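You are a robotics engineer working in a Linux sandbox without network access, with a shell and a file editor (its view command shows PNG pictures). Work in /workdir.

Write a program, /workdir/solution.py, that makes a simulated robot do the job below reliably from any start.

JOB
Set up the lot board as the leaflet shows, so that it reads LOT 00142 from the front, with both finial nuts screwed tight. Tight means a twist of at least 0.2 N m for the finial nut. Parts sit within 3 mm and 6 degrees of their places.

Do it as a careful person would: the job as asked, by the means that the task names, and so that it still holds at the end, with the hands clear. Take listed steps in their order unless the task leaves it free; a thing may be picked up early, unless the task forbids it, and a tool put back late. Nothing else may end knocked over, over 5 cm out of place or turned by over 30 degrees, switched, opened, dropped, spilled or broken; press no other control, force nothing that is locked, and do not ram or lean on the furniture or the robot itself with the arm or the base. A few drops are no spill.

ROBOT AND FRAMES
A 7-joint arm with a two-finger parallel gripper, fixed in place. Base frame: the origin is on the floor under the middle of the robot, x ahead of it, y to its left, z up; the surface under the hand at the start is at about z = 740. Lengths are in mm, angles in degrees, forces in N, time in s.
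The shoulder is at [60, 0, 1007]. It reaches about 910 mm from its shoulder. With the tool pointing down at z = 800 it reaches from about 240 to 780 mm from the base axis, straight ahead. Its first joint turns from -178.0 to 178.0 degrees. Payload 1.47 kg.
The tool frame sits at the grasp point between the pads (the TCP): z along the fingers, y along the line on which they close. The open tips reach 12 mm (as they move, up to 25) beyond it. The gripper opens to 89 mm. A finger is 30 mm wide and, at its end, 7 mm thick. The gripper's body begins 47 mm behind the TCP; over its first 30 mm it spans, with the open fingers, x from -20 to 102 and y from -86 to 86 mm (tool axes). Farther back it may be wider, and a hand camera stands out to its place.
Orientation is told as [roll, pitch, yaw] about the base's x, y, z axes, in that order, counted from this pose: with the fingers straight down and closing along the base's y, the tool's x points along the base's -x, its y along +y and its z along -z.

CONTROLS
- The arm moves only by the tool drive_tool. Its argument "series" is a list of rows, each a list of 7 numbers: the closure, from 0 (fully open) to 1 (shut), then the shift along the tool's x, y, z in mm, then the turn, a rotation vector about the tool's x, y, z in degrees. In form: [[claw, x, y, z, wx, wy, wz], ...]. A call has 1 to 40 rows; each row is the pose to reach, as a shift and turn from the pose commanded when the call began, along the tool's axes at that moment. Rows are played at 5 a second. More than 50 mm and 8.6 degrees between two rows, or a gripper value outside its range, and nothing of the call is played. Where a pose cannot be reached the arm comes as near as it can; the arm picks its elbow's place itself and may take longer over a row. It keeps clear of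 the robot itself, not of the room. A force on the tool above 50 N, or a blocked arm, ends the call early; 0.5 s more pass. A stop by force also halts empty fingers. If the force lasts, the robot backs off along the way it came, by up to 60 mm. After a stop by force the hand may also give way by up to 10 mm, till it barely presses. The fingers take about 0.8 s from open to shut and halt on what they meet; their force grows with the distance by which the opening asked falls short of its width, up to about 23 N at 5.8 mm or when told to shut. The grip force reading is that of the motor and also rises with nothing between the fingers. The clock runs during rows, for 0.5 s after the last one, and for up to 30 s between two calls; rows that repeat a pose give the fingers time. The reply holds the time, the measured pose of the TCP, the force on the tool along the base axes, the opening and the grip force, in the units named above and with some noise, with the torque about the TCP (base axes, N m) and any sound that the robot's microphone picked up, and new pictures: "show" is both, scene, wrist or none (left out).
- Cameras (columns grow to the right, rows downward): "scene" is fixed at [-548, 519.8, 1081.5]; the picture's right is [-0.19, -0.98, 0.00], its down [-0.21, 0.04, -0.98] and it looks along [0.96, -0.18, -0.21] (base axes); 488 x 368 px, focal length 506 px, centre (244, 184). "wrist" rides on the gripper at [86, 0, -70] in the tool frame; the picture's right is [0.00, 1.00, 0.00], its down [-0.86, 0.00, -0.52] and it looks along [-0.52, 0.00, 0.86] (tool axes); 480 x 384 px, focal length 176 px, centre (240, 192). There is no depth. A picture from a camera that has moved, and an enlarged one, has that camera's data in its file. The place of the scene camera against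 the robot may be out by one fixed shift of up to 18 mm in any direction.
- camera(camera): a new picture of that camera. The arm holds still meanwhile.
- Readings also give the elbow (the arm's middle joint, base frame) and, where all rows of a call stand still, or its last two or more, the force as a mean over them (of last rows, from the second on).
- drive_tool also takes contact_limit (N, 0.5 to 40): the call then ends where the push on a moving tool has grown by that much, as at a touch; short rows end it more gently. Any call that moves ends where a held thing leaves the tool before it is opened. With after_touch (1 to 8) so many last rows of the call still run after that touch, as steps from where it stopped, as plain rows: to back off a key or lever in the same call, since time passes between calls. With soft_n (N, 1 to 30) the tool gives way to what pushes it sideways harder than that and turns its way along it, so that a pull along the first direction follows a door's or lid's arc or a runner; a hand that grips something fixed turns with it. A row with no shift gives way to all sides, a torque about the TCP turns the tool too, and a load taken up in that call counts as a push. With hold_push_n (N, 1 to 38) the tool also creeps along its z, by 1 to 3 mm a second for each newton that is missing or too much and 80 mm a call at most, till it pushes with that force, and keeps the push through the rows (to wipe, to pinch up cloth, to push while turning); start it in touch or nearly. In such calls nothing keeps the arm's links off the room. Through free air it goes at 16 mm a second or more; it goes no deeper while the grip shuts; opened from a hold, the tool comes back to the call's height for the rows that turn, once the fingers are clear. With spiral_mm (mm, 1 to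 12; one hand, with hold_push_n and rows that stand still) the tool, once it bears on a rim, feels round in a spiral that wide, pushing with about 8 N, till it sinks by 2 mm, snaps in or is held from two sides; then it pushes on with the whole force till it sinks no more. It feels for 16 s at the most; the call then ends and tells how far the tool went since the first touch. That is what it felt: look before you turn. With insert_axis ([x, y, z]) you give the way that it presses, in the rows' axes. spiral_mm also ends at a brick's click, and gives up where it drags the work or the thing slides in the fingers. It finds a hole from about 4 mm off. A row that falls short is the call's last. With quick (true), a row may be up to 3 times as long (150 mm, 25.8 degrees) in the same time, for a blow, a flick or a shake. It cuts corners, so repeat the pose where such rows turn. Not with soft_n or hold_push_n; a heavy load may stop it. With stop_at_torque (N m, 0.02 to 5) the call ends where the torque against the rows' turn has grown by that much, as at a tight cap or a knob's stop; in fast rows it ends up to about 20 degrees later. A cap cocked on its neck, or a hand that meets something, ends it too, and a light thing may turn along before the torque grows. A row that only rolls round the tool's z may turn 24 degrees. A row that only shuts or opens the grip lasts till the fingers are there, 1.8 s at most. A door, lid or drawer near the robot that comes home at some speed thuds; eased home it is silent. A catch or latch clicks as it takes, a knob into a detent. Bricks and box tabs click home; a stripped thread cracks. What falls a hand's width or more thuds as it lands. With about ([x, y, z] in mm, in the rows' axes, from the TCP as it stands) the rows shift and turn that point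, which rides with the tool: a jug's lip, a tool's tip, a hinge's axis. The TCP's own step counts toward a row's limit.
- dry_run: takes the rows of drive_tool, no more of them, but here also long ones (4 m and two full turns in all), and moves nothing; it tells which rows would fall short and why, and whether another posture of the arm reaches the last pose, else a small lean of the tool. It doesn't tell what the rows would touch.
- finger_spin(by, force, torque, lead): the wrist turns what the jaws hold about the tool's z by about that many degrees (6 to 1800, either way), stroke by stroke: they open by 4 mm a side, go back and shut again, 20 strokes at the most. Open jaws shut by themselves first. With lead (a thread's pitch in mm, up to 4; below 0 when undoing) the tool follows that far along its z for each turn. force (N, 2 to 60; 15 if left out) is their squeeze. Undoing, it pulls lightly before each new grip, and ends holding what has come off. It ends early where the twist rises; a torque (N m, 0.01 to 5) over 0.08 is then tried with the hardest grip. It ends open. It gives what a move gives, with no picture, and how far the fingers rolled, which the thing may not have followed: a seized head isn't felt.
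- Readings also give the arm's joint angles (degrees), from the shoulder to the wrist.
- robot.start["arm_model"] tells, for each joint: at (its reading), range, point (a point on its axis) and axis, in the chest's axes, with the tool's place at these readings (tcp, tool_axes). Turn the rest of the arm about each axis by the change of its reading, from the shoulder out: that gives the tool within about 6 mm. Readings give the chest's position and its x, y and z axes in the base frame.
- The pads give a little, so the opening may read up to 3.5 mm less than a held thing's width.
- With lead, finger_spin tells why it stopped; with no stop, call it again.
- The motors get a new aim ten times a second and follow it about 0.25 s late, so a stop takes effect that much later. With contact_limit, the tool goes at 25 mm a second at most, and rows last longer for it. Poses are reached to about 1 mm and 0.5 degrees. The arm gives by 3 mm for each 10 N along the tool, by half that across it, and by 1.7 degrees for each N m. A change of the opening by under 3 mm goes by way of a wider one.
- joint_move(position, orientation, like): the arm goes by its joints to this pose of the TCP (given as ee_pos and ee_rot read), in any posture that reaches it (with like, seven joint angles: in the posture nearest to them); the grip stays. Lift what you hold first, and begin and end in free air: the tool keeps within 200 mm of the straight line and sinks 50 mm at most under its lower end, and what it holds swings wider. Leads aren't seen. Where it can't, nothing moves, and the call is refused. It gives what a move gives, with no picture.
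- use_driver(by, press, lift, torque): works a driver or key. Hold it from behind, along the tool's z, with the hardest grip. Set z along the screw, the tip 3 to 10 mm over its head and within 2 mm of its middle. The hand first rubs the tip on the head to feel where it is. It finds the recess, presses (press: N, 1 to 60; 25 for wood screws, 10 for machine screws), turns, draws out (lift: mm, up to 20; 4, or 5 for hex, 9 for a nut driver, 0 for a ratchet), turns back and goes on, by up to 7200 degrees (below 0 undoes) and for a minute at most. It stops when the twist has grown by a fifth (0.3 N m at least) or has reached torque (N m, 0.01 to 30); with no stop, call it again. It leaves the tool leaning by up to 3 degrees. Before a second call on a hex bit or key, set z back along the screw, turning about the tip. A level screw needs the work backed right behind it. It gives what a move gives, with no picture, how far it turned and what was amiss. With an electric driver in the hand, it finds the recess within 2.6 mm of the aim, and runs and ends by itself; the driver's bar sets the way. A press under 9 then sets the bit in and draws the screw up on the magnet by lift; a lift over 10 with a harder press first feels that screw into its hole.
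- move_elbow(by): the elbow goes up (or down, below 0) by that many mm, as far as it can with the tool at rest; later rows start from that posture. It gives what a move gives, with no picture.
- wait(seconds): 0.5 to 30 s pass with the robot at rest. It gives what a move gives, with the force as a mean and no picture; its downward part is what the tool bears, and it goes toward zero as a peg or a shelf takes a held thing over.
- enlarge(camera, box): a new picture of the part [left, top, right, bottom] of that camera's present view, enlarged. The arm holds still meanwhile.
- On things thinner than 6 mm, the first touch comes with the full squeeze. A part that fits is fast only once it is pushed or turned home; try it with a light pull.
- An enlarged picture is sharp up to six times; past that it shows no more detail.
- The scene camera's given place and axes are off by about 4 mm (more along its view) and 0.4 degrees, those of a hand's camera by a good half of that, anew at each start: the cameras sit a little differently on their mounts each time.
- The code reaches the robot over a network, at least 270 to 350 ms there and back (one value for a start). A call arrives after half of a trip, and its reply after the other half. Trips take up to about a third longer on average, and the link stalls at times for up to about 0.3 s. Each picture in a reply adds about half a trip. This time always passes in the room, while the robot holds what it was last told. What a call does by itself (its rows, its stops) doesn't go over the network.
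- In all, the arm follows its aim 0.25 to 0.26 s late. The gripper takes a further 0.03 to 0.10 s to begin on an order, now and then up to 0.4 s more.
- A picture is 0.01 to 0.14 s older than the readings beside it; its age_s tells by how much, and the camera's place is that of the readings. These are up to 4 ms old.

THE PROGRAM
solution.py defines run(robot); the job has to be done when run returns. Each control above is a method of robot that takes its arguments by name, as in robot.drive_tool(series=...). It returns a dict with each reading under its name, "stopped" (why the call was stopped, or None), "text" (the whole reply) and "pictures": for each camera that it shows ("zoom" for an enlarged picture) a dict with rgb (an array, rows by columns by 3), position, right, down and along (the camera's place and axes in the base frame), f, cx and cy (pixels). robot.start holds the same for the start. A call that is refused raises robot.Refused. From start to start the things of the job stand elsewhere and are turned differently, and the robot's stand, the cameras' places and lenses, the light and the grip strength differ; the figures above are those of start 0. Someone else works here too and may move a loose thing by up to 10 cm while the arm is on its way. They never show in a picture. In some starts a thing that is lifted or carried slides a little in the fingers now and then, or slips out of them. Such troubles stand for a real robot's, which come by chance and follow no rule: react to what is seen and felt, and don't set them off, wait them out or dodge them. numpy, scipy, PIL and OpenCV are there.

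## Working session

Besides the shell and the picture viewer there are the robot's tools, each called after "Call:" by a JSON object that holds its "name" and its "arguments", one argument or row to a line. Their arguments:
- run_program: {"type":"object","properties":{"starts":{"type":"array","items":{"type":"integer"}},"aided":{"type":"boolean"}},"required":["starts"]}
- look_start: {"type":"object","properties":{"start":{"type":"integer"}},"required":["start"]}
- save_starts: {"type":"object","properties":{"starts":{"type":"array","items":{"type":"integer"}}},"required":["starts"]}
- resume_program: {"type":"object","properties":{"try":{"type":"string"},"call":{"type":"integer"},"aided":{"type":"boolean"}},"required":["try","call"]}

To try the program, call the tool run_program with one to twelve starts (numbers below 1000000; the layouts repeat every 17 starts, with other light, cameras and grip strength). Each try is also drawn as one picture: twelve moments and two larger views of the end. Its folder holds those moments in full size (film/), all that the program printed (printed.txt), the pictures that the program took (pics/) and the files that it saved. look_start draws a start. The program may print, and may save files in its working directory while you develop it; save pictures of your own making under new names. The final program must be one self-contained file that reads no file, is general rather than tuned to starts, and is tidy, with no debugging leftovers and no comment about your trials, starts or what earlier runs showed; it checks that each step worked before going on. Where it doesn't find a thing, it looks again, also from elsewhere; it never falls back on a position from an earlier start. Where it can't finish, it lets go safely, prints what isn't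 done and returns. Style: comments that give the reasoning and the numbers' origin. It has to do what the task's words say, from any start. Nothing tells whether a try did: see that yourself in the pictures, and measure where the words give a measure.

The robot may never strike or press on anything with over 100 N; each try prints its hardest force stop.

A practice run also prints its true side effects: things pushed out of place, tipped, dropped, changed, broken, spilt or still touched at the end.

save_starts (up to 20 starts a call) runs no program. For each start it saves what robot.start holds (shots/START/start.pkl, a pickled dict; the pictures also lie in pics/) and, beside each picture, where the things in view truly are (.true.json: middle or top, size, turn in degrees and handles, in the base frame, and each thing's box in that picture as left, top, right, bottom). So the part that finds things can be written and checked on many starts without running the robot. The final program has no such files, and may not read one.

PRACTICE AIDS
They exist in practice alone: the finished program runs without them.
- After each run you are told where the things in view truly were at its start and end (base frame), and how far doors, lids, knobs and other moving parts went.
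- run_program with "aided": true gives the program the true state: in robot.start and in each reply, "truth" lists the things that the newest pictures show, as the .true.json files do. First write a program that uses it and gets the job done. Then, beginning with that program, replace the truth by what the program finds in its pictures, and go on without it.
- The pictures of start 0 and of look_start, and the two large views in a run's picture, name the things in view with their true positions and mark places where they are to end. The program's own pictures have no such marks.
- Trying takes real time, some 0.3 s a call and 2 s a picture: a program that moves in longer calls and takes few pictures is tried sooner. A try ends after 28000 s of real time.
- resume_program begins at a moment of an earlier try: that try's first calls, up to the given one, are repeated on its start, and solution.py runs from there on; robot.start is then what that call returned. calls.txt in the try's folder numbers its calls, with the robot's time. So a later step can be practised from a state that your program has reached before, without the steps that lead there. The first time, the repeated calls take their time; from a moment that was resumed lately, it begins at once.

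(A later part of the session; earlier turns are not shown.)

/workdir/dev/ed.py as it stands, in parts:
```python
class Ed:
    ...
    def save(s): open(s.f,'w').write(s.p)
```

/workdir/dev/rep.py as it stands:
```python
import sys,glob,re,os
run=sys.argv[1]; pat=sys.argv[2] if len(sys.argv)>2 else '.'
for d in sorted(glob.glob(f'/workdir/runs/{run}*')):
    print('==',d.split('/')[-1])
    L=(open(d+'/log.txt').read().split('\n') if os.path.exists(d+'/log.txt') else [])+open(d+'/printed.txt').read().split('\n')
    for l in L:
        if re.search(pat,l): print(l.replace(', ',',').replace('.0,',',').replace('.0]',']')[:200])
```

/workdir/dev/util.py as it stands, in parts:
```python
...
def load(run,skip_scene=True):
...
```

```bash
cd /workdir; sed -n 570,1181p dev/p3_job.py | head -330
```

```text
        low = 0 if part.shape is BAR else 27        # a small part may lie on the frame's base or a holder
        view.screens += [(T, [low_high]) for T, low_high in self.obstacles([part]) if low_high[1, 2] > low]
        return view

    def leads(self, part):
        """Points near which a part may lie: where it was last, patches of its colour, beside the frame."""
        if part.shape is TILE:      # one that stands may show too little for a patch
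            yield part.ground()
        middle = polar(self.frame)[1]
        grid = [from_polar(r, middle + turn, TABLE) for r in (380, 600) for turn in (-45, -15, 15, 45)]
        area = np.prod(np.sort(np.ptp(part.bounds, axis=0))[1:])        # of its largest side
        for spot in [part.T[:3, 3], *sorted(grid, key=lambda spot: np.linalg.norm(spot - part.T[:3, 3]))]:
            with suppress(Trouble):
                self.look_down(np.linspace(spot, from_polar(420, middle, TABLE), 8)[:4], [spot], height=400)
                view = self.screened(self.arm.look(), part)
                patches = [patch for patch in find_patches(view, part.material, view.eye(), 300, 2)
                           if 0.1 < 4 * len(patch) / area < 2 and self.on_table(patch.mean(0))]
                note('  patches', *[np.r_[patch.mean(0)[:2], 4 * len(patch)].round() for patch in patches])
                yield from (patch.mean(0) for patch in patches[:3])
        yield from apply(self.frame, lattice([-100, 0, 100], [0], [0]))

    def hunt(self, part):
        """Follows the leads till it has found how the part lies."""
        tried = []
        for near in self.leads(part):
            if sum(np.linalg.norm(near - other) < 30 for other in tried) < 2:
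                tried.append(near)
                with suppress(Trouble):
                    if not self.examine(part, near):
                        continue
                    if part.shape is not BAR and np.linalg.norm(part.ground() - near) > 60:
                        self.examine(part, part.ground())       # the pictures' edges may have cut it off
                    return
        raise Trouble(f"the {part.name} isn't to be seen")

    def on_table(self, point):
        return apply(inv(self.table_edge), point)[1] > 0 and all(apply(inv(T), point)[1] < 40 for T in self.walls)

    def could_lie(self, part, T):
        """Whether a part would rest on something there. The leaflet's margins can pass for a white tile."""
        hull = apply(T, part.shape.hull)
        if self.leaflet is not None and part.material == "0":
            x, y, _ = apply(inv(self.leaflet @ pose(roll=-SHEET_LEAN)), hull.mean(0))
            if abs(x) < SHEET_W / 2 + 20 and y > -20:       # its ends are known to some 15 mm
                return False
        return min(hull[:, 2].min() - TABLE, self.clearance(hull, [part])) < 8

    def examine(self, part, near):
        """Sees a point from three sides; tells whether the part lies there, and finds how."""
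        radius, bearing = polar(shift(*near))
        views, easiest = [], bearing + 180 * (radius > 480)
        large = part.shape is BAR
        for side in (-100, 0, 100):
            self.look_down([near + pose(yaw=easiest + side + turn)[:3, 0] * 110 for turn in (0, -25, 25)],
                           near + lattice([-1, 0, 1], [-1, 0, 1], [0]) * 150 * large, height=400 if large else 303)
            views.append(self.screened(self.arm.look(None if large else [near], 85), part))
        if large:
            T = self.measure_fallen_bar(views, near)
        else:
            T = next((T for T in fit_loose(views, part.shape, part.material, near) if self.could_lie(part, T)), None)
        if T is None:
            return False
        note('  examine', part.name, apply(T, part.bounds.mean(0)), T[2, :3], 'true', true_off(self.arm, T, part))
        if part.shape is NUT:       # it is round, so its x may as well be level
            T = T @ pose(yaw=np.degrees(np.arctan2(T[2, 0], -T[2, 1])))
        part.T = rested(T, part.shape)
        return True

    def measure_fallen_bar(self, views, near):
        """The first views may show only an end, so the whole bar is then seen from both its sides."""
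        middle = bar_middle(views, near)
        axis = apply(middle, lattice(np.arange(-160, 161, 40), [0], [0]))
        for side in (-1, 1):
            with suppress(Trouble):
                self.look_down(apply(middle, lattice([0, -40, 40], [110 * side, 60 * side], [0])), axis)
                views.append(self.screened(self.arm.look(axis, 30), self.bar))
        return fit_loose_bar(views, middle)

    def read_face(self, tile):
        """Turns the tile's pose to match its digit. Face down, which end is its top stays a guess."""
        readings = []
        for T in sorted((tile.T, tile.T @ ABOUT_TURN), key=lambda T: polar(T @ shift(y=-100))[0]):
            if T[2, 1] > 0.4:       # this face is underneath, so it has the digit unless the other has
                readings.append((INKED, T))
            elif all(ink <= INKED for ink, _ in readings):
                points = apply(T, corners(tile.bounds))
                self.look_down(apply(T, lattice([0, -40, 40], [-140, -100], [TILE_H / 2])), points)
                view = self.arm.look(points, 8)
                seen = inv(T) @ fit([view], TILE, T, (0, 2), (2, 1))[0]
                readings += [(stroke_ink(view, T @ seen @ turn, tile.material), T @ turn)
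                             for turn in (np.eye(4), END_OVER_END)]
        note('  face', np.array([ink for ink, _ in readings]))
        tile.T = max(readings, key=lambda reading: reading[0])[1]

    def read_plate(self, bar):
        """Turns the bar's pose to match its letters. Face down, which edge is its top stays a guess.

        Tells whether they showed.
        """
        for T in sorted((bar.T, bar.T @ ABOUT_TURN), key=lambda T: abs(polar(T @ shift(y=-120))[0] - 450)):
            if T[2, 1] > 0.5:
                bar.T = T
                continue
            letters = apply(T, corners(box(22, (-BAR_T / 2, 0), (0, BAR_H))))
            for x in (0, 70):       # from one place they may be hidden, or lost in glare
                with suppress(Trouble):
                    self.look_down(apply(T, lattice([x, -x], [-140, -100], [BAR_H / 2])), letters)
                    upright = letters_upright(self.arm.look(letters, 25), T)
                    if upright is not None:
                        bar.T = T if upright else T @ pose((0, 0, BAR_H), pitch=180)
                        return True
        return False

    def free_spots(self):
        """A few places on the table that have bare table round them."""
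        self.look_down([from_polar(400, polar(self.frame)[1], TABLE)], height=420)
        view = self.arm.look()
        plan = Plan([view], view.eye(), 330)
        bare = np.pad(cv2.medianBlur(np.uint8(plan.maps(0, "table")[0] > 0.3), 3), 1)
        room = CELL * cv2.distanceTransform(bare, cv2.DIST_L2, 5)[1:-1, 1:-1].ravel()
        # A tile that topples reaches 72 mm; the arm is most at ease some 480 mm out.
        score = np.minimum(room, 75) - abs(np.linalg.norm(plan.cells[:, :2] - SHOULDER, axis=1) - 480) / 8
        spots = []
        for _ in range(8):
            spots.append(plan.cells[score.argmax()])
            note('  spot', spots[-1], room[score.argmax()])
            score[np.linalg.norm(plan.cells - spots[-1], axis=1) < 40] = -np.inf
        return spots

    def leaning_strain(self, T, width, part, wanted):
        """A leaning wrist also twists the arm if it comes near the shoulder or far round."""
        return (self.strain(T, width + 16, [part], wanted) + 100 * self.was_blocked(T)
                + (max(0, 380 - stretch(T)) ** 2 / 60 + (wrist_roll(T) / 40) ** 2) * np.hypot(*T[:2, 2]))

    def plan_tip(self, part):
        """For a fallen tile or nut: a grip on its sides, the width, and the pose at which to let go.

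        Where the hand has room to lean, it leans over by a right angle, which stands the part
        up. Otherwise it lays the part flat, for a better grip next time.
        """
        plans = []
        for T in [part.T @ pose(yaw=turn) for turn in range(0, 360, 15 if part.shape is NUT else 360)]:
            for goal, width, area in side_grips(part.shape, T):
                if self.clearance(apply(goal, hand_hull(width + 16)), [part]) < 1:
                    continue
                strain = self.leaning_strain(goal, width, part, 15) + 300 / area + 100 * abs(goal[2, 1])
                for cost, rest in RESTS[part.shape]:
                    end = shift(z=TABLE) @ rest @ inv(T) @ goal
                    drop = max(0, TABLE + 1 - fingertips(end, width)[:, 2].min())
                    if drop < 1 and over_table(raised(end, drop), width + 16):
                        plans.append((strain + cost + 10 * (goal[2, 2] + end[2, 2]),
                                      goal, width, rest[1, 2], raised(end, drop)))
        places = [pose((*spot[:2], 0), yaw) for spot in self.free_spots() for yaw in range(0, 360, 15)]
        options, kinds = [(np.inf,)], set()
        for cost, goal, width, lying, end in sorted(plans, key=lambda plan: plan[0]):
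            kind = (width, round(lying), *end[2, :3].round(1))      # alike in the room they need to let go
            if kind in kinds or cost > min(option[0] for option in options):
                continue
            kinds.add(kind)
            # A part that is laid down needs room for the grip that will stand it up.
            poses = [end] + [hand((0, 0, TABLE + 35), -90 * lying, -30)] * round(abs(lying))
            options += [(cost + sum(self.leaning_strain(place @ T, width, part, 30) for T in poses),
                         goal, width, place @ end) for place in places
                        if self.clearance(apply(place @ end, hand_hull(width + 16)), [part]) > 6]
        if len(options) == 1:
            raise GiveUp(f"the {part.name} has fallen where it can't be gripped")
        note('  tip', min(option[0] for option in options), len(kinds))
        return min(options, key=lambda option: option[0])[1:]

    def take_fallen(self, part, goal, width):
        try:
            self.approach(part, goal, width)
        except Trouble:
            self.blocked.append(goal)
            raise
        self.grasp(part, goal, width)
        note('  joints', self.arm.reply['joint angles'], 'true', true_off(self.arm, self.arm.T @ part.in_hand, part))

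    def touch_down(self, end):
        arm = self.arm
        if not arm.line(raised(end, 8), 10, contact_limit=4):
            arm.settle(raised(end, 6))
            arm.line(raised(end, -3), 1, contact_limit=2.5)
        note('  joints', arm.reply['joint angles'], six_of(inv(end) @ arm.T), arm.opening, arm.reply['wrist_force'])
        if gap(arm.T, end) > 25:
            self.blocked.append(end)
            raise Trouble(f"something is in the way of setting the {arm.load.name} down")
        arm.load.T = arm.T @ arm.load.in_hand

    def move_fallen(self, part, goal, width, end):
        self.take_fallen(part, goal, width)
        self.travel(end)
        self.touch_down(end)
        self.release(width + 16)

    def roll_strain(self, place, spare, side, yaw, width, height):
        """How bad a place is for rolling the bar over to one side and gripping it again there."""
        ground = apply(place, lattice(np.arange(-160, 161, 20), [side * width / 2, -side * (width / 2 + height)], [5]))
        poses = [place @ T for T in rolling(side, yaw, width, height)]
        poses.append(place @ shift(y=-side * (width + height) / 2) @ pinch(2, yaw, 0, height))
        room = min(self.clearance(ground, [self.bar]), apply(inv(self.table_edge), ground)[:, 1].min() - 10)
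        if room < spare or any(self.clearance(apply(T, hand_hull(width + 16)), [self.bar]) < spare + 3 for T in poses):
            return np.inf
        return max(0, 20 - room) ** 2 / 5 + max(self.leaning_strain(T, width, self.bar, 25) for T in poses)

    def bar_places(self):
        """Places along the table's near edge, out to the holders' ends, where the hand may lean over that edge."""
        ends = np.vstack([apply(inv(self.table_edge) @ T, lattice([-1, 1], [0], [0]) * holder_length(places) / 2)
                          for T, places, _ in self.holders])[:, 0]
        return [self.table_edge @ pose((x, y, 0), yaw + about) for about in (0, 180) for x, y, yaw in lattice(
            np.linspace(ends.min() + 130, ends.max() - 130, 13), np.arange(50, 201, 30), np.arange(-45, 46, 15))]

    def right_bar(self, bar, known):
        """Rolls the bar a quarter turn towards upright, or else moves it to where there is room.

        known tells whether its letters have been read; if not, either way round will do.
        """
        arm = self.arm
        turn = max((0, 90, 180, -90), key=lambda turn: (bar.T @ pose(roll=turn))[2, 2])
        width, height = (BAR_H, BAR_T) if turn % 180 else (BAR_T, BAR_H)
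        here = bar.T @ pose((0, 0, BAR_H / 2), roll=turn) @ shift(z=-height / 2)       # under its lowest face
        ways = [(side, yaw, width, height) for side in ((turn // 90,) if known and turn != 180 else (-1, 1))
                for yaw in (0, 180)]

        def easiest(place):
            # A new place needs 3 mm more, as the bar won't come to lie exactly there.
            return min((self.roll_strain(place, 2 if place is here else 5, *way), way) for way in ways)

        place = min(self.bar_places(), key=lambda place: easiest(place)[0])
        if easiest(place)[0] == np.inf:
            raise GiveUp("there is no room to stand the header bar up")
        note('  right', turn, here[2, 3], easiest(here)[0], easiest(place)[0], tell(place))
        flat = abs(here[2, 3] - TABLE) < 0.1 and here[2, 2] > 0.9999
        if flat and ways[0][0] and easiest(here)[0] < easiest(place)[0] + 60:
            goal, end, out = (here @ T for T in rolling(*easiest(here)[1]))
            self.take_fallen(bar, goal, width)
            arm.free_line(raised(end, 20))
            self.touch_down(end)
            arm.load = None
            arm.open_to(width + 5)      # any wider, the lower finger would press on the table
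            arm.free_line(out, 4)
            note('  out', arm.reply['wrist_force'], arm.reply['joint angles'])
            arm.free_line(raised(out, 40))
            return arm.free_line(raised(goal, 80))
        self.move_bar(bar, place)

    def move_bar(self, bar, place):
        """Lays the bar down at a place. If it is rolled askew, the pads square it as they shut."""
        x, y, z = bar.T[:3, 0]
        level = pose(apply(bar.T, (0, 0, BAR_H / 2)), *np.degrees([np.arctan2(y, x), -np.arcsin(z)]))
        _, across, up = apply(inv(level) @ bar.T, BAR.hull).T
        here, width = level @ shift(z=up.min()), np.ptp(across)
        # The pads must reach 12 mm below the outermost edges. Such a shallow grip, and
        # one that leans by 12 degrees, keep the hand further from the frame.
        high = max(2, min(up[side * across > width / 2 - 6].max() for side in (-1, 1)) - up.min() - 12)
        grips = [pose(roll=roll) @ pinch(low, yaw, 0, width, x) for x in range(-75, 76, 25) for yaw in (0, 180)
                 for low, roll in ((2, 0), (high, 0), (high, -12), (high, 12))]
        grips = [grip for grip in grips if self.clearance(apply(here @ grip, hand_hull(width + 16)), [bar]) > 1]
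        if not grips:
            raise GiveUp("the header bar has fallen where it can't be gripped")
        grip = min(grips, key=lambda grip: sum(self.leaning_strain(T @ grip, width, bar, 15) for T in (here, place))
                   + np.linalg.norm(grip[:3, 3] * [0.5, 1, 2]))
        note('  move', grip[:3, 3], width, high, self.clearance(apply(here @ grip, hand_hull(width + 16)), [bar]))
        self.move_fallen(bar, here @ grip, width, place @ grip)

    def stands_at(self, part, T):
        self.look_down([T[:3, 3]])
        was, part.T = part.T, T
        # From above, the frame's own edges and colour could pass for the bar's.
        if not (self.read_plate if part.shape is BAR else self.stands_near)(part):
            part.T = was
        return part.T is not was

    def recover(self, part, seats):
        """Finds a part that has fallen or been moved, and leaves it standing.

        seats are poses into which it may have fallen.
        """
        for _ in range(6):
            self.arm.open_to(FULL_OPENING)
            seated = any(self.stands_at(part, T) for T in seats if np.linalg.norm((T - part.T)[:2, 3]) < 40)
            if not seated:
                self.hunt(part)
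            if part.shape is TILE:
                self.read_face(part)
            known = part.shape is not BAR or self.read_plate(part)
            hull = hand_hull(part.thickness + 16)
            room = max(self.clearance(apply(part.T @ grip, hull), [part]) for grip in part.grips)
            if known and part.T[2, 2] > 0.9999 and (seated or room > 2):
                part.lost = False
                return
            if part.shape is BAR:
                self.right_bar(part, known)
            else:
                self.move_fallen(part, *self.plan_tip(part))
        raise Trouble(f"the {part.name} won't stand")

    # ------------------------------------------------------------ tiles
    def find_tile(self, digit):
        """Looks at the holders from the side until one shows the digit's tile and its face."""
        if self.holders_lost:
            self.find_holders_again()
        order = sorted(range(len(self.holders)), key=lambda k: digit not in dict(self.holders[k][2]))
        for k in order:
            T, places, tiles = self.holders[k]
            near = np.sign(apply(inv(T), (*SHOULDER, 0))[1])
            for side in (130 * near, 90 * near, -90 * near):
                self.look_down(apply(T, lattice([-40, 0, 40], [side], [0])),
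                               apply(T, lattice(np.linspace(-0.5, 0.5, 9) * holder_length(places), [0], [0, 78])))
                view = self.arm.look(apply(T, corners(box(holder_length(places) / 2, 25, (0, 78)))), 12)
                T, support, tiles = fit_holder([view], T, places, [x for _, x in tiles])
                note(' holder', tell(T), support, [(d, int(x)) for d, x in tiles])
                if support < 0.3:
                    self.holders_lost = True
                    raise Trouble("a tile holder isn't where it was")
                self.holders[k] = T, places, tiles
                if digit not in dict(tiles):
                    break
                x = dict(tiles)[digit]
                facing = tile_facing(view, T @ shift(x, 0, HOLDER_FLOOR))
                if facing is not None:
                    tiles.remove((digit, x))
                    return tile_part(digit, facing)
        return None

    def find_holders_again(self):
        for k, (T, places, _) in enumerate(self.holders):
            def finder(plan):
                plan.take(self.frame, 165, 48)
                return next((h for h in find_holders(plan) if h[1] == places), None)
```

```bash
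cd /workdir; sed -n 900,1181p dev/p3_job.py; cat dev/p2_arm.py
```

```text
            self.holders[k] = self.search("tile holder", T, finder)
        self.holders_lost = False

    def seat(self, slot):
        return self.frame @ shift(slot_x(slot), 0, SLOT_FLOOR)

    def fetch_tile(self, slot):
        """Takes the slot's tile from its holder or from where it has got to, unless it is in the slot."""
        digit = NUMBER[slot]
        self.arm.open_to(FULL_OPENING)
        if self.tile and self.tile.lost and self.tile.in_hand is None:      # gone before it was gripped
            self.tile, self.holders_lost = None, True
        if self.tile is None:
            self.tile = self.find_tile(digit)
        if self.tile is None:
            self.holders_lost = True
            self.tile = self.find_tile(digit) or missing(tile_part(digit, self.frame))
        tile = self.tile
        if tile.lost:
            grooves = [T @ shift(x, 0, HOLDER_FLOOR) for T, places, _ in self.holders
                       for x in apply(inv(T), tile.T[:3, 3])[:1] if abs(x) < holder_length(places) / 2]
            self.recover(tile, [self.seat(k) for k in range(5) if k not in self.filled] + grooves)
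        if not same_place(tile.T, self.seat(slot)):
            self.pick(tile, self.choose_grip(tile, self.seat(slot)))

    def insert_tile(self, slot):
        arm, x, depth = self.arm, slot_x(slot), SLOT_MOUTH - SLOT_FLOOR
        self.carry(shift(x, 0, SLOT_FLOOR), box((x - 60, x + 60), 48, (15, 72)))
        # The fingertips stop 4 mm over the mouth, and the slot guides the tile the rest of the way.
        tips = fingertips(inv(arm.load.in_hand), TILE_T)[:, 2].min()
        # The mouth leaves 2.5 mm each way; along the slot the tile's place in the pads is least sure.
        for along in (0, 2, -2, 4, -4):
            place = self.seat(slot) @ shift(along)
            if self.lower(place, depth, [(-20, 0, 0), (20, 0, 0)], depth + 4 - tips) < depth - 10:
                self.tile.T = self.seat(slot)
                return self.release(TILE_T + 12)
            arm.free_line(raised(arm.T, 15), 10)
        self.put_back()         # it may have turned in the pads
        self.lose(self.tile, "doesn't go into its slot")

    def set_tile(self, slot):
        if not self.arm.load:
            self.fetch_tile(slot)
        if self.arm.load:
            self.insert_tile(slot)
        height = self.press_home(self.seat(slot) @ shift(z=TILE_H))
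        if height < -2:
            self.lose(self.tile, "isn't in its slot")
        if height > 2:
            self.tile.T = raised(self.seat(slot), max(height, 4))
            raise Trouble(f"the {self.tile.name} sticks in its slot")
        self.filled.add(slot)
        self.tile = None

    def read_board(self):
        """Reads the number from the front, and sets a tile again if it doesn't show its digit."""
        points = apply(self.frame, corners(box(125, 3, (SLOT_FLOOR, POST_TOP))))
        self.look_down(apply(self.frame, lattice([0, -40, 40], [-130, -100], [0])), points)
        view = self.arm.look(points, 8)
        for slot, digit in enumerate(NUMBER):
            ink = max(stroke_ink(view, self.seat(slot) @ shift(*play), digit)
                      for play in lattice([-3, -1.5, 0, 1.5, 3], [0], [-6, -3, 0, 3]))      # seen steeply
            note('  reads', digit, ink)
            if ink < INKED:
                self.filled.discard(slot)
                self.tile = missing(tile_part(digit, self.seat(slot)))
                self.tile.in_hand = np.eye(4)
                self.persist(self.set_tile, slot)

    # ------------------------------------------------------------ header bar
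    def fetch_bar(self, spot):
        """Takes the bar, unless it has fallen onto the studs."""
        bar = self.bar
        self.arm.open_to(FULL_OPENING)
        if bar.lost:
            self.recover(bar, [self.frame @ spot])
        if same_place(bar.T, self.frame @ spot):
            return
        for side in sorted((-120, 120), key=lambda y: abs(polar(bar.T @ shift(y=y))[0] - 400)):
            self.look_down(apply(bar.T, [(0, side, 0)]), apply(bar.T, lattice(np.arange(-160, 161, 40), [0], [14])))
            if not self.stands_near(bar):
                self.lose(bar, "isn't where it was")
            facing = bar_facing(self.arm.look(apply(bar.T, corners(box(78, 11, (0, 28)))), 5), bar.T)
            if facing is not None:
                break
        else:
            raise Trouble("the header bar's LOT plate doesn't show")
        bar.T = facing
        grip = self.choose_grip(bar, self.frame @ spot)
        studs = [self.sight_stud(x, yaw_of(self.frame @ grip)) for x in (-STUD_X, STUD_X)]
        note('  studs', np.linalg.norm(studs[0] - studs[1]), six_of(inv(self.frame) @ between(*studs))[[0, 1, 5]])
        self.frame = between(*studs)
        self.pick(bar, grip)

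    def start_bar(self, spot):
        """Brings both holes 6 mm over the studs; tells whether that worked.

        An end that rests on its stud gives a torque of 0.3 N m at that depth. Any deeper, it
        would tilt the bar in the pads till the other end jams.
        """
        arm, top = self.arm, STUD_TOP - POST_TOP
        studs = lattice([-STUD_X, STUD_X], [0], [0])
        held_up = np.ones(2)
        for along, across in ((0, 0), (0, 2), (0, -2), (2, 0), (-2, 0)):    # the chamfers catch 1.5 mm
            aim = between(*apply(self.frame, studs + lattice([along], across * held_up, [0])))
            height = self.lower(aim @ spot, top, studs, top - 6)
            tilting = arm.reply["ft_torque"] @ self.frame[:3, 1]
            note('  borne', tilting)
            if height < top - 4 and abs(tilting) < 0.15:
                return True
            if abs(tilting) > 0.15 and (along, across) == (0, 0):
                held_up = np.array([tilting > 0, tilting < 0])
            arm.free_line(raised(arm.T, 14), 10)
        return False

    def mount_bar(self, spot):
        arm = self.arm
        self.carry(spot, box(70, 48, (15, 72)), 8.0)
        if not self.start_bar(spot):
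            self.put_back()         # it may have tilted in the pads, which the table puts right
            raise Trouble("the header bar doesn't go over the studs")
        arm.ease(raised(arm.T, -6 - self.height_over(self.frame @ spot)))
        note('  lowered', self.height_over(self.frame @ spot))
        self.release(BAR_T + 16)
        self.bar.T = self.frame @ spot

    def set_bar(self):
        spot = shift(z=POST_TOP)
        if not self.arm.load:
            self.fetch_bar(spot)
        if self.arm.load:
            self.mount_bar(spot)
        top = self.frame @ spot @ shift(z=BAR_H)
        height = self.press_home(top)
        if height > 2:          # pressing on each end frees a bar that sticks askew
            height = [self.press_home(top @ shift(x)) for x in (-115, 115, 0)][-1]
        if height < -2:
            self.lose(self.bar, "isn't on the studs")
        if height > 2:
            raise Trouble("the header bar sticks on the studs")
        self.bar, self.bar_on = None, True

    # ------------------------------------------------------------ nuts
    def fetch_nut(self, x, spot):
        """Takes a nut, unless it has fallen onto its stud."""
        nut, seat = self.nut, self.frame @ spot @ shift(z=THREAD)
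        self.arm.open_to(FULL_OPENING)
        if nut.lost:
            self.recover(nut, [seat])
        if gap(nut.T, seat) < 3:
            return
        stud = self.sight_stud(x, yaw_of(self.frame @ spot))
        self.frame = shift(*stud - apply(self.frame, (x, 0, STUD_TOP))) @ self.frame
        grip = self.choose_grip(nut)
        turn = pose(yaw=yaw_of(grip))
        nut.T = nut.T @ turn
        self.pick(nut, inv(turn) @ grip)

    def on_thread(self, place):
        """On the thread the nut stands 5.7 mm under the stud's top, on the chamfer 2.7 at most."""
        limit = STUD_TOP - POST_TOP - BAR_H - 4
        if self.height_over(place) > limit:
            self.measure_held()     # it may only have slid again
        return self.height_over(place) <= limit

    def lift_off(self):
        """Lifts the nut off its stud, unless it has caught the thread; tells whether it came."""
        arm, was = self.arm, self.arm.T
        for _ in range(12):
            arm.drive([raised(arm.T, 2)] * 2)
            note('  caught', arm.T[2, 3] - was[2, 3], arm.reply['wrist_force'])
            if arm.reply["wrist_force"][2] < -3.3:      # the nut weighs 1 N, the frame's end 4 N more
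                arm.free_line(was, 1)
                return False
        return True

    def start_nut(self, x, spot):
        """Sets the nut over the stud's tip, where its thread begins."""
        arm, nut, top = self.arm, self.nut, STUD_TOP - POST_TOP - BAR_H
        self.carry(spot, box((x - 50, x + 50), 50, (0, POST_TOP)), 6.0)
        if arm.opening < arm.held_at - 2:
            self.put_back()
            self.lose(nut, "has slid till it hangs by its ball")
        place = self.frame @ spot
        self.lower(place, top, [(0, 0, 0)])
        if not self.on_thread(place):
            arm.drive([arm.T] * 3, hold_push_n=8, spiral_mm=3, insert_axis=(-arm.T[2, :3]).tolist())
            note('  spiral', self.height_over(place), arm.reply['wrist_force'], arm.reply['stopped'])
        if not self.on_thread(place) and self.lift_off():
            self.put_back()
            self.lose(nut, "doesn't go over its stud")
        # Where the nut now is, the stud is.
        self.frame = shift(*(arm.T @ nut.in_hand - place)[:2, 3]) @ self.frame
        nut.T, arm.load = self.frame @ spot @ shift(z=THREAD), None
        arm.open_to(NUT_D + 8)

    def spin_nut(self, seat, height, by):
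        """Turns the nut that stands so high over its seat; tells whether it has got tight."""
        arm, turns = self.arm, by / 360
        # If the thread is used up and the fingers still go round, the pads slip on the nut. That
        # calls for the hardest grip, with which smooth pads may still fall just short of TWIST.
        force, twist = (15, TWIST) if height > -2 else (30, LEAST_TWIST)
        # The hand follows the thread down, but must never get so low that the
        # fingertips rub on the bar, since that would feel like a tight nut.
        arm.free_line(hand(seat[:3, 3] + [0, 0, NUT_GRIP + max(height, turns * PITCH)], yaw_of(arm.T)), 5)
        reply = arm.ask(self.robot.finger_spin, by=by, force=force, torque=twist, lead=PITCH if by > 0 else -PITCH)
        arm.claw = 1 - arm.opening / FULL_OPENING
        note('  spin', [l for l in reply['text'].split('\n') if not re.match('time_s|ee_|wrist_f|grip|finger_f|elbow|chest|joint', l)], tell(arm.T), arm.opening, reply['time_s'])
        return "torque asked for" in reply["text"]

    def tighten_nut(self, seat):
        arm, height = self.arm, THREAD
        if gap(arm.T, seat) > 50:
            arm.open_to(NUT_D + 8)
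            self.travel(min((hand(seat[:3, 3], yaw_of(seat) + turn) for turn in range(0, 360, 30)),
                            key=lambda T: self.strain(raised(T, NUT_GRIP), NUT_D, ["frame", self.nut])))
        for _ in range(3):
            # Three times two turns take up the thread; the rest is for finding its start.
            tight = any(self.spin_nut(seat, height - 2 * k * PITCH, 720) for k in range(6))
            self.release(NUT_D + 16)
            height = self.press_home(seat @ shift(z=NUT_H))
            if tight and abs(height) < 2:
                return
            if height < -2:
                self.lose(self.nut, "has come off its stud")
            arm.open_to(NUT_D + 8)
            if tight:       # stiff while still high: it has started askew, so back it off
                self.spin_nut(seat, height, -360)
        raise GiveUp("a finial nut doesn't screw down")

    def set_nut(self, x):
        # The nut is round, so the hand may arrive at any yaw: along the bar, camera inwards.
        spot = pose((x, 0, POST_TOP + BAR_H), 180 * (x < 0))
        self.nut = self.nut or min(self.nuts, key=lambda nut: gap(nut.T, self.frame @ spot) + 1000 * nut.lost)
        if not self.arm.load:
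            self.fetch_nut(x, spot)
        if self.arm.load:
            self.start_nut(x, spot)
        self.tighten_nut(self.frame @ spot)
        self.nuts.remove(self.nut)
        self.nut = None

    # ------------------------------------------------------------ the whole
    def persist(self, step, *args):
        """Does a step, with more tries after a trouble."""
        for _ in range(8):
            try:
                if self.arm.load and self.arm.load.lost:        # still held by its sides
                    self.put_back()
                return step(*args)
            except Trouble as why:
                print(f"Trying again: {why}.")
                note('TROUBLE', why, tell(self.arm.T), self.arm.reply['time_s'])
        raise GiveUp("the step has failed eight times")

    def stand_clear(self):
        """Sets down what the hand holds, and takes it away from the things."""
        arm = self.arm
        if arm.load:
            with suppress(Trouble):
                self.put_back()
        with suppress(Trouble):
            if arm.load:        # no way back, so onto whatever is below
                arm.line(at_height(arm.T, TABLE), 10, contact_limit=4)
                self.release(arm.held_at + 16)
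            self.survey_view(polar(arm.T if self.frame is None else self.frame)[1])


def run(robot):
    job = Job(robot)
    steps = [("finding the things", job.survey), ("measuring the frame", job.calibrate),
             *[(f"tile {digit} in slot {slot + 1}", job.set_tile, slot) for slot, digit in enumerate(NUMBER)],
             ("reading the number", job.read_board), ("the header bar", job.set_bar),
             ("the left finial nut", job.set_nut, -STUD_X), ("the right finial nut", job.set_nut, STUD_X)]
    try:
        while steps:
            job.persist(*steps[0][1:])
            steps.pop(0)
        print(f"Done: the board reads LOT {NUMBER}, and both finial nuts are tight.")
    except Exception as why:        # whatever has ended the job, the hand must still let go safely
        print(f"Stopped: {why}. Not done: {', '.join(step[0] for step in steps)}.")
    job.stand_clear()


# ---------------------------------------------------------------- the arm
SHOULDER = np.array([60.0, 0.0])
FINGERS_DOWN = np.diag([-1.0, 1.0, -1.0, 1.0])
CAMERA_ON_HAND = np.array([86.0, 0.0, -70.0])
FULL_OPENING = 88.5


class Trouble(Exception):
    """A step has failed in a way that another try may mend."""


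class GiveUp(Exception):
    """The job can't be finished."""


def hand(xyz, yaw, lean=0.0):
    """A tool pose with the fingers down; lean swings their tips towards the camera's side."""
    return pose(xyz, yaw) @ FINGERS_DOWN @ pose(pitch=lean)


def raised(T, by):
    return shift(z=by) @ T


def at_height(T, z):
    return raised(T, z - T[2, 3])


def polar(T):
    x, y = T[:2, 3] - SHOULDER
    return np.hypot(x, y), np.degrees(np.arctan2(y, x))


def from_polar(radius, bearing, z):
    return np.r_[SHOULDER + radius * pose(yaw=bearing)[:2, 0], z]


def wrist_roll(T):
    """Roughly the last joint's angle at a pose, with the elbow up. It ends at 175 degrees."""
    return wrap(polar(T)[1] - yaw_of(T) - 180)


def stretch(T):
    """The wrist joint's distance from the shoulder, 649 mm at full stretch (from arm_model).

    That joint lies 247 mm behind the TCP and 76 mm off the tool's axis, on the shoulder's side.
    """
    top = apply(T, (0, 0, -247)) - (*SHOULDER, 1007)
    along = top @ T[:3, 2]
    return np.hypot(along, np.sqrt(top @ top - along ** 2) - 76)


def within_reach(T):
    """The pose with its fingers swung outwards as far as is needed to reach it."""
    about = pose(T[:3, 3], polar(T)[1])
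    for _ in range(60):
        if stretch(T) < 630:
            break
        T = about @ pose(pitch=-0.5) @ inv(about) @ T
    return T


def hand_hull(opening):
    """Points on the hand in the tool frame: fingers, palm, camera, the box opposite it, wrist."""
    tip, half = tip_reach(opening), opening / 2
    both = np.array([-1, 1])
    return np.vstack([
        lattice([-15, 0, 15], np.outer(both, [half, half + 7]).ravel(), [tip, tip - 15]),
        lattice([-17, 0, 17], both * (half + 18), [tip - 30, tip - 50]),
        lattice([-20, 0, 20], np.linspace(-1, 1, 11) * (55 + 0.7 * half), [-47, -77]),
        lattice(np.linspace(20, 102, 8), np.linspace(-24, 24, 5), [-47, -75, -100]),
        lattice([-62, -45], [-18, 0, 18], [-80, -120]),
        *[apply(pose(yaw=yaw), lattice([48], [0], [-90, -125, -160, -220, -285])) for yaw in range(0, 360, 30)]])


class Arm:
    """Moves to poses in the base frame, always reckoned from the measured pose."""

    def __init__(self, robot):
        self.robot, self.optics = robot, Optics()
        self.claw = 0.0
        self.load = None        # the Part in the fingers
        self.held_at = 0.0      # the opening at which it was gripped
        self.read(robot.start)

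    def read(self, reply):
        self.reply = reply
        roll, pitch, yaw = reply["ee_rot"]
        self.T = pose(reply["ee_pos"], yaw, pitch, roll) @ FINGERS_DOWN
        self.opening = reply["gripper_width"]
        return reply

    def ask(self, control, **arguments):
        try:
            return self.read(control(**arguments))
        except self.robot.Refused as why:
            raise Trouble(f"the arm refused a move: {why}")

    def drive(self, poses, **options):
        """Plays the poses as rows; tells whether the call was stopped early."""
        rows = [[float(self.claw), *map(float, six_of(inv(self.T) @ T))] for T in poses]
        reply = self.ask(self.robot.drive_tool, series=rows, **options)
        note('STOP', reply["stopped"], tell(self.T), self.opening, reply['time_s']) if reply["stopped"] and 'as much as was asked' not in reply["stopped"] else None
        # The pads give 3.5 mm at most, and a nut's ball is 4 mm thinner than its drum.
        if self.load and self.opening < max(2, self.held_at - 8):
            note('DROP', reply['time_s'], tell(self.T))
            part, self.load = self.load, None
            part.T, part.lost = self.T @ part.in_hand, True
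            raise Trouble(f"the {part.name} slipped out of the fingers")
        return bool(reply["stopped"])

    def follow(self, poses, **options):
        """Plays a path of any length; tells whether it was stopped early."""
        poses = [within_reach(T) for T in poses]
        while poses:
            # A call takes 40 rows, and a rotation vector less than half a turn.
            count = 1
            while (count < min(len(poses), 40)
                   and np.linalg.norm(six_of(inv(self.T) @ poses[count])[3:]) < 160):
                count += 1
            if self.drive(poses[:count], **options):
                return True
            if gap(self.T, poses[count - 1]) > 15:
                note('SHORT', self.reply['text'], tell(poses[count - 1]), stretch(poses[count - 1]))
                raise Trouble("the arm fell short of a pose")
            poses = poses[count:]
        return False

    def line(self, goal, step=30.0, **options):
        """A straight move in steps of so many mm; tells whether it was stopped early."""
        move = six_of(inv(self.T) @ goal)
        count = int(max(np.linalg.norm(move[:3]) / step, np.linalg.norm(move[3:]) / 6)) + 1
        return self.follow([self.T @ nudge(move * (k + 1) / count) for k in range(count)], **options)

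    def free_line(self, goal, step=30.0):
        if self.line(goal, step):
            raise Trouble(f"a move was stopped: {self.reply['stopped']}")

    def ease(self, goal):
        """Slowly up to a touch, giving way sideways, so that chamfers can lead a part in."""
        self.line(goal, 2, contact_limit=8, soft_n=2)

    def settle(self, goal, point=(0, 0, 0), within=0.5):
        """Corrects the joints' play until a point in the tool frame is where it should be."""
        for _ in range(4):
            if (np.linalg.norm((apply(self.T, point) - apply(goal, point))[..., :2], axis=-1).max() < within
                    and gap(self.T, goal) < 1.5):
                break
            self.free_line(goal)

    def swing_path(self, goal, inset=0.0):
        """An arc round the shoulder, eased at both ends, that keeps the wrist within its range.

        inset draws the middle of the arc towards the shoulder.
        """
        def parts(T):
            return np.array([*polar(T), T[2, 3], wrist_roll(T)])

        def tilt(T):
            return six_of(inv(hand(T[:3, 3], yaw_of(T))) @ T)

        start, end = parts(self.T), parts(goal)
        joint = self.reply["joint angles"][6]
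        start[3] = joint + wrap(start[3] - joint)
        change, tilting = end - start, tilt(goal) - tilt(self.T)
        length = np.linalg.norm([abs(change[0]) + 3 * inset, change[2],
                                 np.radians(change[1]) * max(start[0], end[0])])
        turn = np.linalg.norm([change[1] - change[3], *tilting[3:]])
        count = int(1.57 * max(length / 42, turn / 7)) + 1        # easing peaks at pi/2 of the mean
        poses = []
        for t in (1 - np.cos(np.pi * np.arange(1, count + 1) / count)) / 2:
            radius, bearing, z, roll = start + t * change
            poses.append(hand(from_polar(radius - inset * np.sin(np.pi * t), bearing, z),
                              bearing - roll - 180) @ nudge(tilt(self.T) + t * tilting))
        return poses

    def open_to(self, opening):
        claw = np.clip(1 - opening / FULL_OPENING, 0, 1)
        if claw != self.claw:
            self.claw = claw
            self.drive([self.T] * 4)

    def pixels(self, T, points):
        """Where points would fall in the whole wrist picture from a tool pose, and their depth."""
        local = apply(inv(T @ self.mounting), points)
        depth = np.maximum(local[:, 2:], 30)
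        return self.lens[1:] + self.lens[0] * local[:, :2] / depth, depth

    def would_show(self, T, points):
        """The share of the points that the camera would see from a tool pose."""
        inside = (np.abs(self.pixels(T, points)[0] / self.lens[1:] - 1) < 0.92).all(1)
        return np.mean(inside & ~hidden(apply(inv(T), points), hand_boxes(self.opening), CAMERA_ON_HAND))

    def look(self, points=None, margin=15.0):
        """A wrist picture, enlarged to the given points plus a margin in mm."""
        if points is None:
            return self.picture((100, 0, 380, 224))         # all that lies above the fingertips
        pixels, depth = self.pixels(self.T, points)
        pad = self.lens[0] * margin / depth
        size = 2 * self.lens[1:]
        low, high = np.clip((pixels - pad).min(0), 0, size), np.clip((pixels + pad).max(0), 0, size)
        half = size / 2 * np.clip(((high - low) / size).max(), 1 / 6, 1)    # sharp up to six times
        middle = np.clip((low + high) / 2, half, size - half)
        return self.picture((*(middle - half), *(middle + half)))

    def picture(self, area):
        reply = self.robot.enlarge(camera="wrist", box=[int(round(v)) for v in area])
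        view = View(reply["pictures"]["zoom"], self.T, self.opening, self.optics)
        note_view(self, reply)
        if self.load:
            view.screens.append((self.T @ self.load.in_hand, [self.load.bounds]))
        return view

    def learn_camera(self):
        picture = self.robot.start["pictures"]["wrist"]
        self.mounting = inv(self.T) @ View(picture, self.T, self.opening, self.optics).given
        self.lens = np.array([picture["f"], picture["cx"], picture["cy"]])
```

```bash
cd /workdir; ls runs/062_start175/pics | grep -v json | head -50 | tr '\n' ' '; python3 - <<'E'
from PIL import Image, ImageDraw
import glob, json, numpy as np
fs=[f for f in sorted(glob.glob('runs/062_start175/pics/*zoom.png')) if 60<=int(f.split('/')[-1][:3])<=182]
W,H=240,192
n=len(fs); cols=6
im=Image.new('RGB',(W*cols,H*((n+cols-1)//cols)))
for i,f in enumerate(fs):
    a=Image.open(f).convert('RGB').resize((W,H)); d=ImageDraw.Draw(a); d.text((3,3),f.split('/')[-1][:3],fill=(255,0,0))
    im.paste(a,((i%cols)*W,(i//cols)*H))
    j=json.load(open(f.replace('.png','.json')))
    print(f[-12:], np.round(j['position']), np.round(j['along'],2))
im.save('tmp/a.png')
E
```

```text
000_scene.png 000_wrist.png 006_zoom.png 009_zoom.png 011_zoom.png 014_zoom.png 017_zoom.png 018_zoom.png 020_zoom.png 021_zoom.png 025_zoom.png 026_zoom.png 029_zoom.png 030_zoom.png 033_zoom.png 035_zoom.png 042_zoom.png 053_zoom.png 054_zoom.png 075_zoom.png 078_zoom.png 083_zoom.png 098_zoom.png 100_zoom.png 103_zoom.png 105_zoom.png 107_zoom.png 110_zoom.png 112_zoom.png 114_zoom.png 116_zoom.png 119_zoom.png 121_zoom.png 145_zoom.png 147_zoom.png 149_zoom.png 152_zoom.png 154_zoom.png 178_zoom.png 180_zoom.png 182_zoom.png 185_zoom.png 187_zoom.png 209_zoom.png 211_zoom.png 213_zoom.png 216_zoom.png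 218_zoom.png 220_zoom.png 222_zoom.png 075_zoom.png [ 187.  438. 1041.] [-0.22 -0.06 -0.97]
078_zoom.png [ 206.  568. 1045.] [ 0.21 -0.09 -0.97]
083_zoom.png [128. 605. 910.] [ 0.47 -0.22 -0.86]
098_zoom.png [ 456.  283. 1045.] [-0.22  0.06 -0.97]
100_zoom.png [ 418.  319. 1042.] [-0.22 -0.01 -0.97]
103_zoom.png [ 364.  369. 1045.] [-0.22 -0.06 -0.97]
105_zoom.png [ 343.  277. 1042.] [-0.23  0.   -0.97]
107_zoom.png [ 553.  269. 1046.] [-0.22  0.06 -0.97]
110_zoom.png [ 418.  291. 1142.] [-0.23  0.   -0.97]
112_zoom.png [ 394.  485. 1044.] [-0.22 -0.06 -0.97]
114_zoom.png [ 419.  289. 1045.] [-0.22 -0.   -0.97]
116_zoom.png [ 567.  376. 1045.] [-0.23 -0.   -0.97]
119_zoom.png [ 439.  430. 1046.] [-0.22 -0.05 -0.97]
121_zoom.png [ 362.  264. 1162.] [-0.22 -0.06 -0.97]
145_zoom.png [ 301.  364. 1044.] [ 0.06 -0.23 -0.97]
147_zoom.png [ 245.  528. 1046.] [ 0.11 -0.19 -0.98]
149_zoom.png [ 102.  438. 1044.] [ 0.16 -0.16 -0.97]
152_zoom.png [ 306.  380. 1044.] [ 0.06 -0.22 -0.97]
154_zoom.png [ 361.  266. 1164.] [ 0.   -0.23 -0.97]
178_zoom.png [  52.  564. 1045.] [-0.23  0.   -0.97]
180_zoom.png [  73.  401. 1043.] [-0.23 -0.   -0.97]
182_zoom.png [ 232.  538. 1046.] [-0.22  0.06 -0.97]
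```

View /workdir/tmp/a.png

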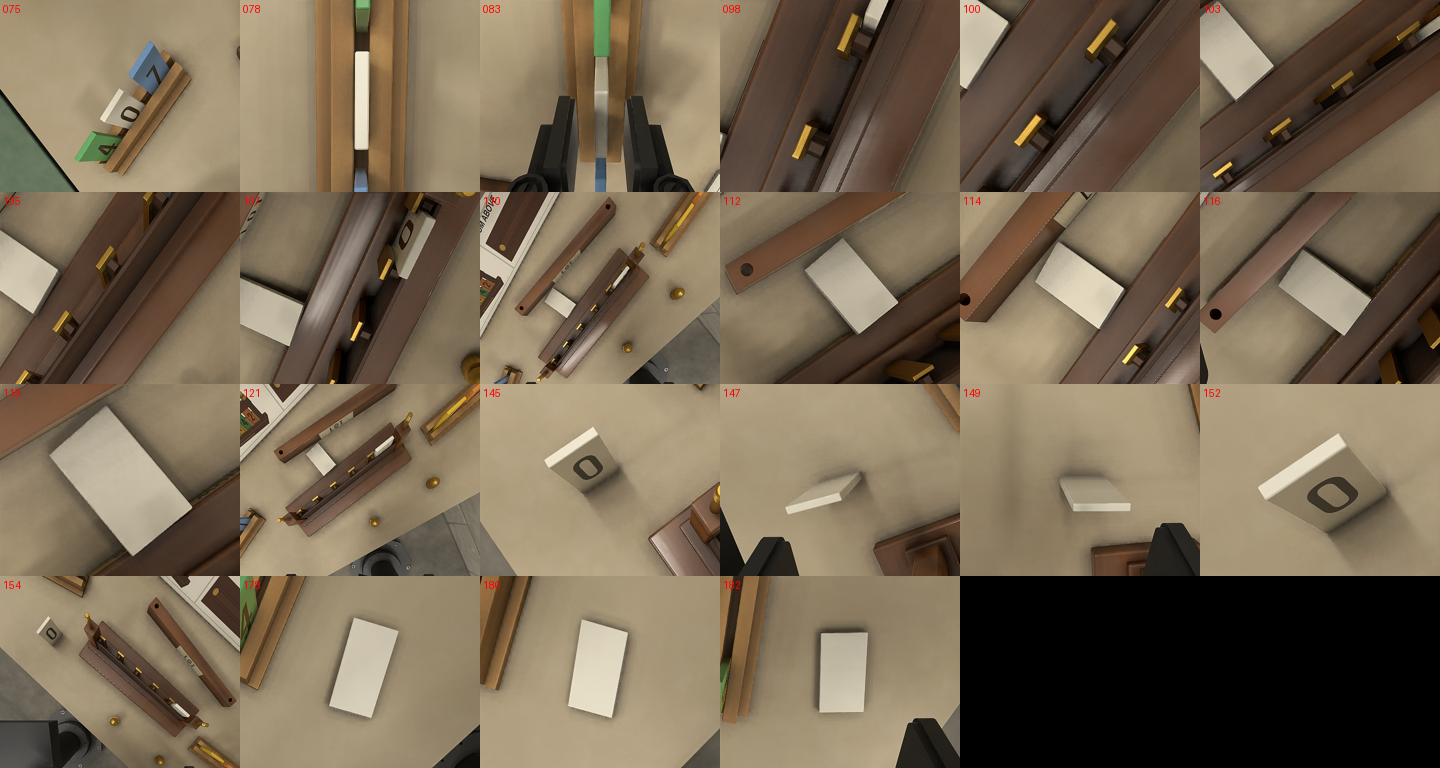

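View /workdir/runs/062_start172/pics/236_zoom.png

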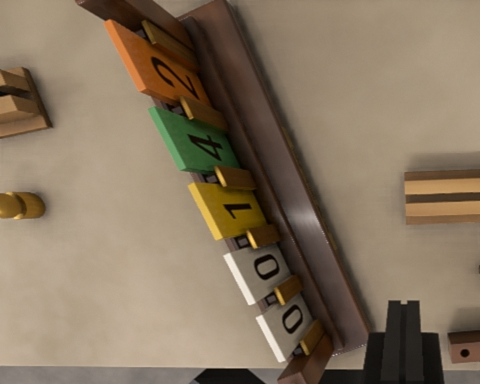

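```bash
cd /workdir; cat dev/e5.py; cat dev/build.sh dev/final.sh dev/ed.py dev/verdict.py; python3 dev/rep.py 054 'spot|tip |joints' | head -60
```

```text
# practice harness: picks a part and lets go of it in mid-carry, again and again
_rng = np.random.default_rng()


def drop(self, spot):
    arm, part = self.arm, self.arm.load
    goal = self.frame @ spot @ inv(part.in_hand)
    up = at_height(arm.T, self.safe_height(arm.T))
    arm.free_line(up)
    path = arm.swing_path(at_height(goal, self.safe_height(goal)))
    k = max(1, int(_rng.uniform(0.3, 1.0) * len(path)))
    if k > 3:
        arm.follow(path[:k - 3])
    rest = [within_reach(T) for T in path[max(0, k - 3):k + 3]]
    wide = 1 - (arm.opening + 8) / FULL_OPENING
    rows = [[float(1 if i < 2 else wide), *map(float, six_of(inv(arm.T) @ T))] for i, T in enumerate(rest)]
    arm.ask(self.robot.drive_tool, series=rows)
    arm.claw, arm.load = wide, None
    part.T, part.lost = arm.T @ part.in_hand, True
    note('FORCED', part.name, k, len(path), tell(part.T), arm.reply['time_s'])


def trial(robot):
    job = Job(robot)
    job.persist(job.survey)
    job.persist(job.calibrate)
    slot = 1 + int(robot.start['ee_pos'][0]) % 4
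    try:
        for k in range(slot if KIND == 'tile' else 0):
            job.persist(job.set_tile, k)
        for n in range(ROUNDS + 1):
            if KIND == 'nut':
                x = STUD_X * (-1) ** n
                spot = pose((x, 0, POST_TOP + BAR_H), 180 * (x < 0))
                job.bar_on = True
                job.nut = job.nut or job.nuts[0]
                job.persist(job.fetch_nut, x, spot)
            elif KIND == 'bar':
                spot = shift(z=POST_TOP)
                job.persist(job.fetch_bar, spot)
            else:
                spot = shift(slot_x(slot), 0, SLOT_FLOOR)
                job.persist(job.fetch_tile, slot)
            note('HELD', job.arm.reply['time_s'])
            if n < ROUNDS and job.arm.load:
                drop(job, spot)
        if KIND == 'tile':
            job.persist(job.set_tile, slot)
        print('all rounds done')
    except GiveUp as why:
        print('gave up in round', n, why)
    job.stand_clear()


run = logged(trial)
KIND, ROUNDS = 'tile', 2


def persist(self, step, *args):
    for _ in range(4):
        try:
            if self.arm.load and self.arm.load.lost:
                self.put_back()
            return step(*args)
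        except Trouble as why:
            note('TROUBLE', why, tell(self.arm.T), self.arm.reply['time_s'])
    raise GiveUp("three times")


Job.persist = persist
cd /workdir/dev; cat p1_see.py p2_arm.py p3_job.py p4_debug.py $1 > ../solution.py; python3 -m py_compile ../solution.py
cd /workdir/dev; cat p1_see.py p2_arm.py p3_job.py | grep -vE '^\s*note(_view)?\(' > ../solution.py; python3 -m py_compile ../solution.py
class Ed:
    def __init__(s,f): s.f='/workdir/dev/'+f; s.p=open(s.f).read()
    def rep(s,a,b):
        assert s.p.count(a)==1,(s.p.count(a),a); s.p=s.p.replace(a,b); return s
    def between(s,a,b,new):
        assert s.p.count(a)==1,(s.p.count(a),a)
        i=s.p.index(a); j=s.p.index(b,i+1); s.p=s.p[:i]+new+s.p[j:]; return s
    def save(s): open(s.f,'w').write(s.p)
"""compact per-run summary from logs"""
import sys,glob,re
for run in sys.argv[1:]:
    for d in sorted(glob.glob(f'/workdir/runs/{run}*'),key=lambda d:int(d.split('start')[1])):
        try: L=open(d+'/log.txt').read().split('\n')
        except: L=[]
        ev=[l.strip()[:70] for l in L if re.match(r'\s*(TROUBLE|spiral|caught|SHORT|found again|tip )',l)]
        print(d.split('/')[-1],' | '.join(ev))
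== 054_start74
  spot [545.03,-34.35,740] 66.0
  spot [542.03,-136.35,740] 67.77
  spot [542.03,-91.35,740] 65.95
  spot [542.03,-178.35,740] 68.36
  spot [539.03,-220.35,740] 69.0
  spot [536.03,-292.35,740] 71.95
  spot [329.03,-334.35,740] 61.19
  spot [536.03,4.65,740] 51.0
  tip 179.85 5 72.0 leans [15.02,15.02] roll -1.35 -24.11 end [552.31,-220.35,762.72,180] 408.42 34.66
  joints [-1.9,17.4,23.7,135.2,-20.8,14.9,14] true None
  joints [-35.1,26.2,10,125.4,8.9,15.4,-34.8] [-0.76,1.15,-0.28,0.05,0.1,0.19] 72.1 [0,-0.7,0.6]
  spot [543.83,-57.96,740] 66.0
  spot [540.83,-105.96,740] 65.95
  spot [543.83,-6.96,740] 63.0
  spot [546.83,35.04,740] 63.0
  spot [567.83,86.04,740] 60.59
  spot [327.83,-333.96,740] 60.0
  spot [456.83,-384.96,740] 61.19
  spot [480.83,-348.96,740] 54.54
  tip 2.11 2 40.0 leans [45.01,45.01] roll 66.29 -48.26 end [580.63,108.21,786.79,-120] 598.74 1.57
  joints [-128.9,-51.7,116.2,126,-0.5,24.6,89.8] true None
  joints [-0.4,65,44.7,64.2,-56.5,110,-16.4] [0.54,-0.48,0.3,0.03,-0.1,-0.07] 40.1 [-0.6,-0.1,0.4]
  spot [543.19,-75.79,740] 65.95
  spot [540.19,-123.79,740] 65.95
  spot [573.19,107.21,740] 68.36
  spot [543.19,-18.79,740] 63.0
  spot [546.19,23.21,740] 63.0
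  spot [450.19,-396.79,740] 65.32
  spot [330.19,-336.79,740] 61.13
  spot [555.19,143.21,740] 59.32
  tip 230.92 4 72.0 leans [0.81,0.81] roll -34.27 11.54 end [585.19,107.21,759.46,-180] 460.02 13.87
  joints [-18.5,22.5,-9.4,119.7,5.8,38.1,-38.7] true None
  joints [8.3,30.1,3.4,113.1,-2.8,36.6,13.6] [0.21,-0.69,-0.44,0.1,0.2,-0] 71.8 [-0.1,0.6,1.1]
  spot [541.93,-148.19,740] 68.95
  spot [544.93,-40.19,740] 66.0
  spot [541.93,-91.19,740] 65.95
  spot [541.93,-190.19,740] 69.0
  spot [538.93,-253.19,740] 71.95
  spot [544.93,1.81,740] 63.0
  spot [532.93,-295.19,740] 67.18
  spot [328.93,-334.19,740] 60.59
  tip 4.96 3 40.0 leans [30.01,60] roll -74.82 64.65 end [538.93,-226.92,805.88,90] 409.84 4.49
  joints [22.9,33.9,2.6,99.8,-31.9,64.3,-45.6] true None
  joints [-1.9,30.1,-4.3,119,-76.9,60.1,143.9] [-1.04,1.13,0.35,0.23,0.2,-0.25] 40.0 [0.6,0.3,1.1]
  spot [541.99,-140.64,740] 68.95
  spot [544.99,-29.64,740] 66.0
  spot [544.99,-71.64,740] 66.0
  spot [541.99,-182.64,740] 68.36
  spot [544.99,12.36,740] 63.0
  spot [553.99,51.36,740] 58.77
  spot [328.99,-335.64,740] 61.13
  spot [472.99,-356.64,740] 59.32
  tip 155.78 3 40.0 leans [60,30.01] roll 64.15 -104.85 end [541.99,-127.77,769.57,-90] 406.69 16.71
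  joints [-19.2,28.5,14.7,119.5,-81.8,67.3,143.3] true None
  joints [-5.3,24.9,-0.5,122.3,-49,40.7,-55.4] [0.31,0.51,-0.21,-0.1,0.2,0.17] 39.8 [1,-0.5,0.6]
  spot [544.77,-37.32,740] 66.0
  spot [544.77,4.68,740] 63.0
  spot [535.77,-250.32,740] 68.95
  spot [535.77,-292.32,740] 69.59Exception ignored on flushing sys.stdout:
BrokenPipeError: [Errno 32] Broken pipe
```

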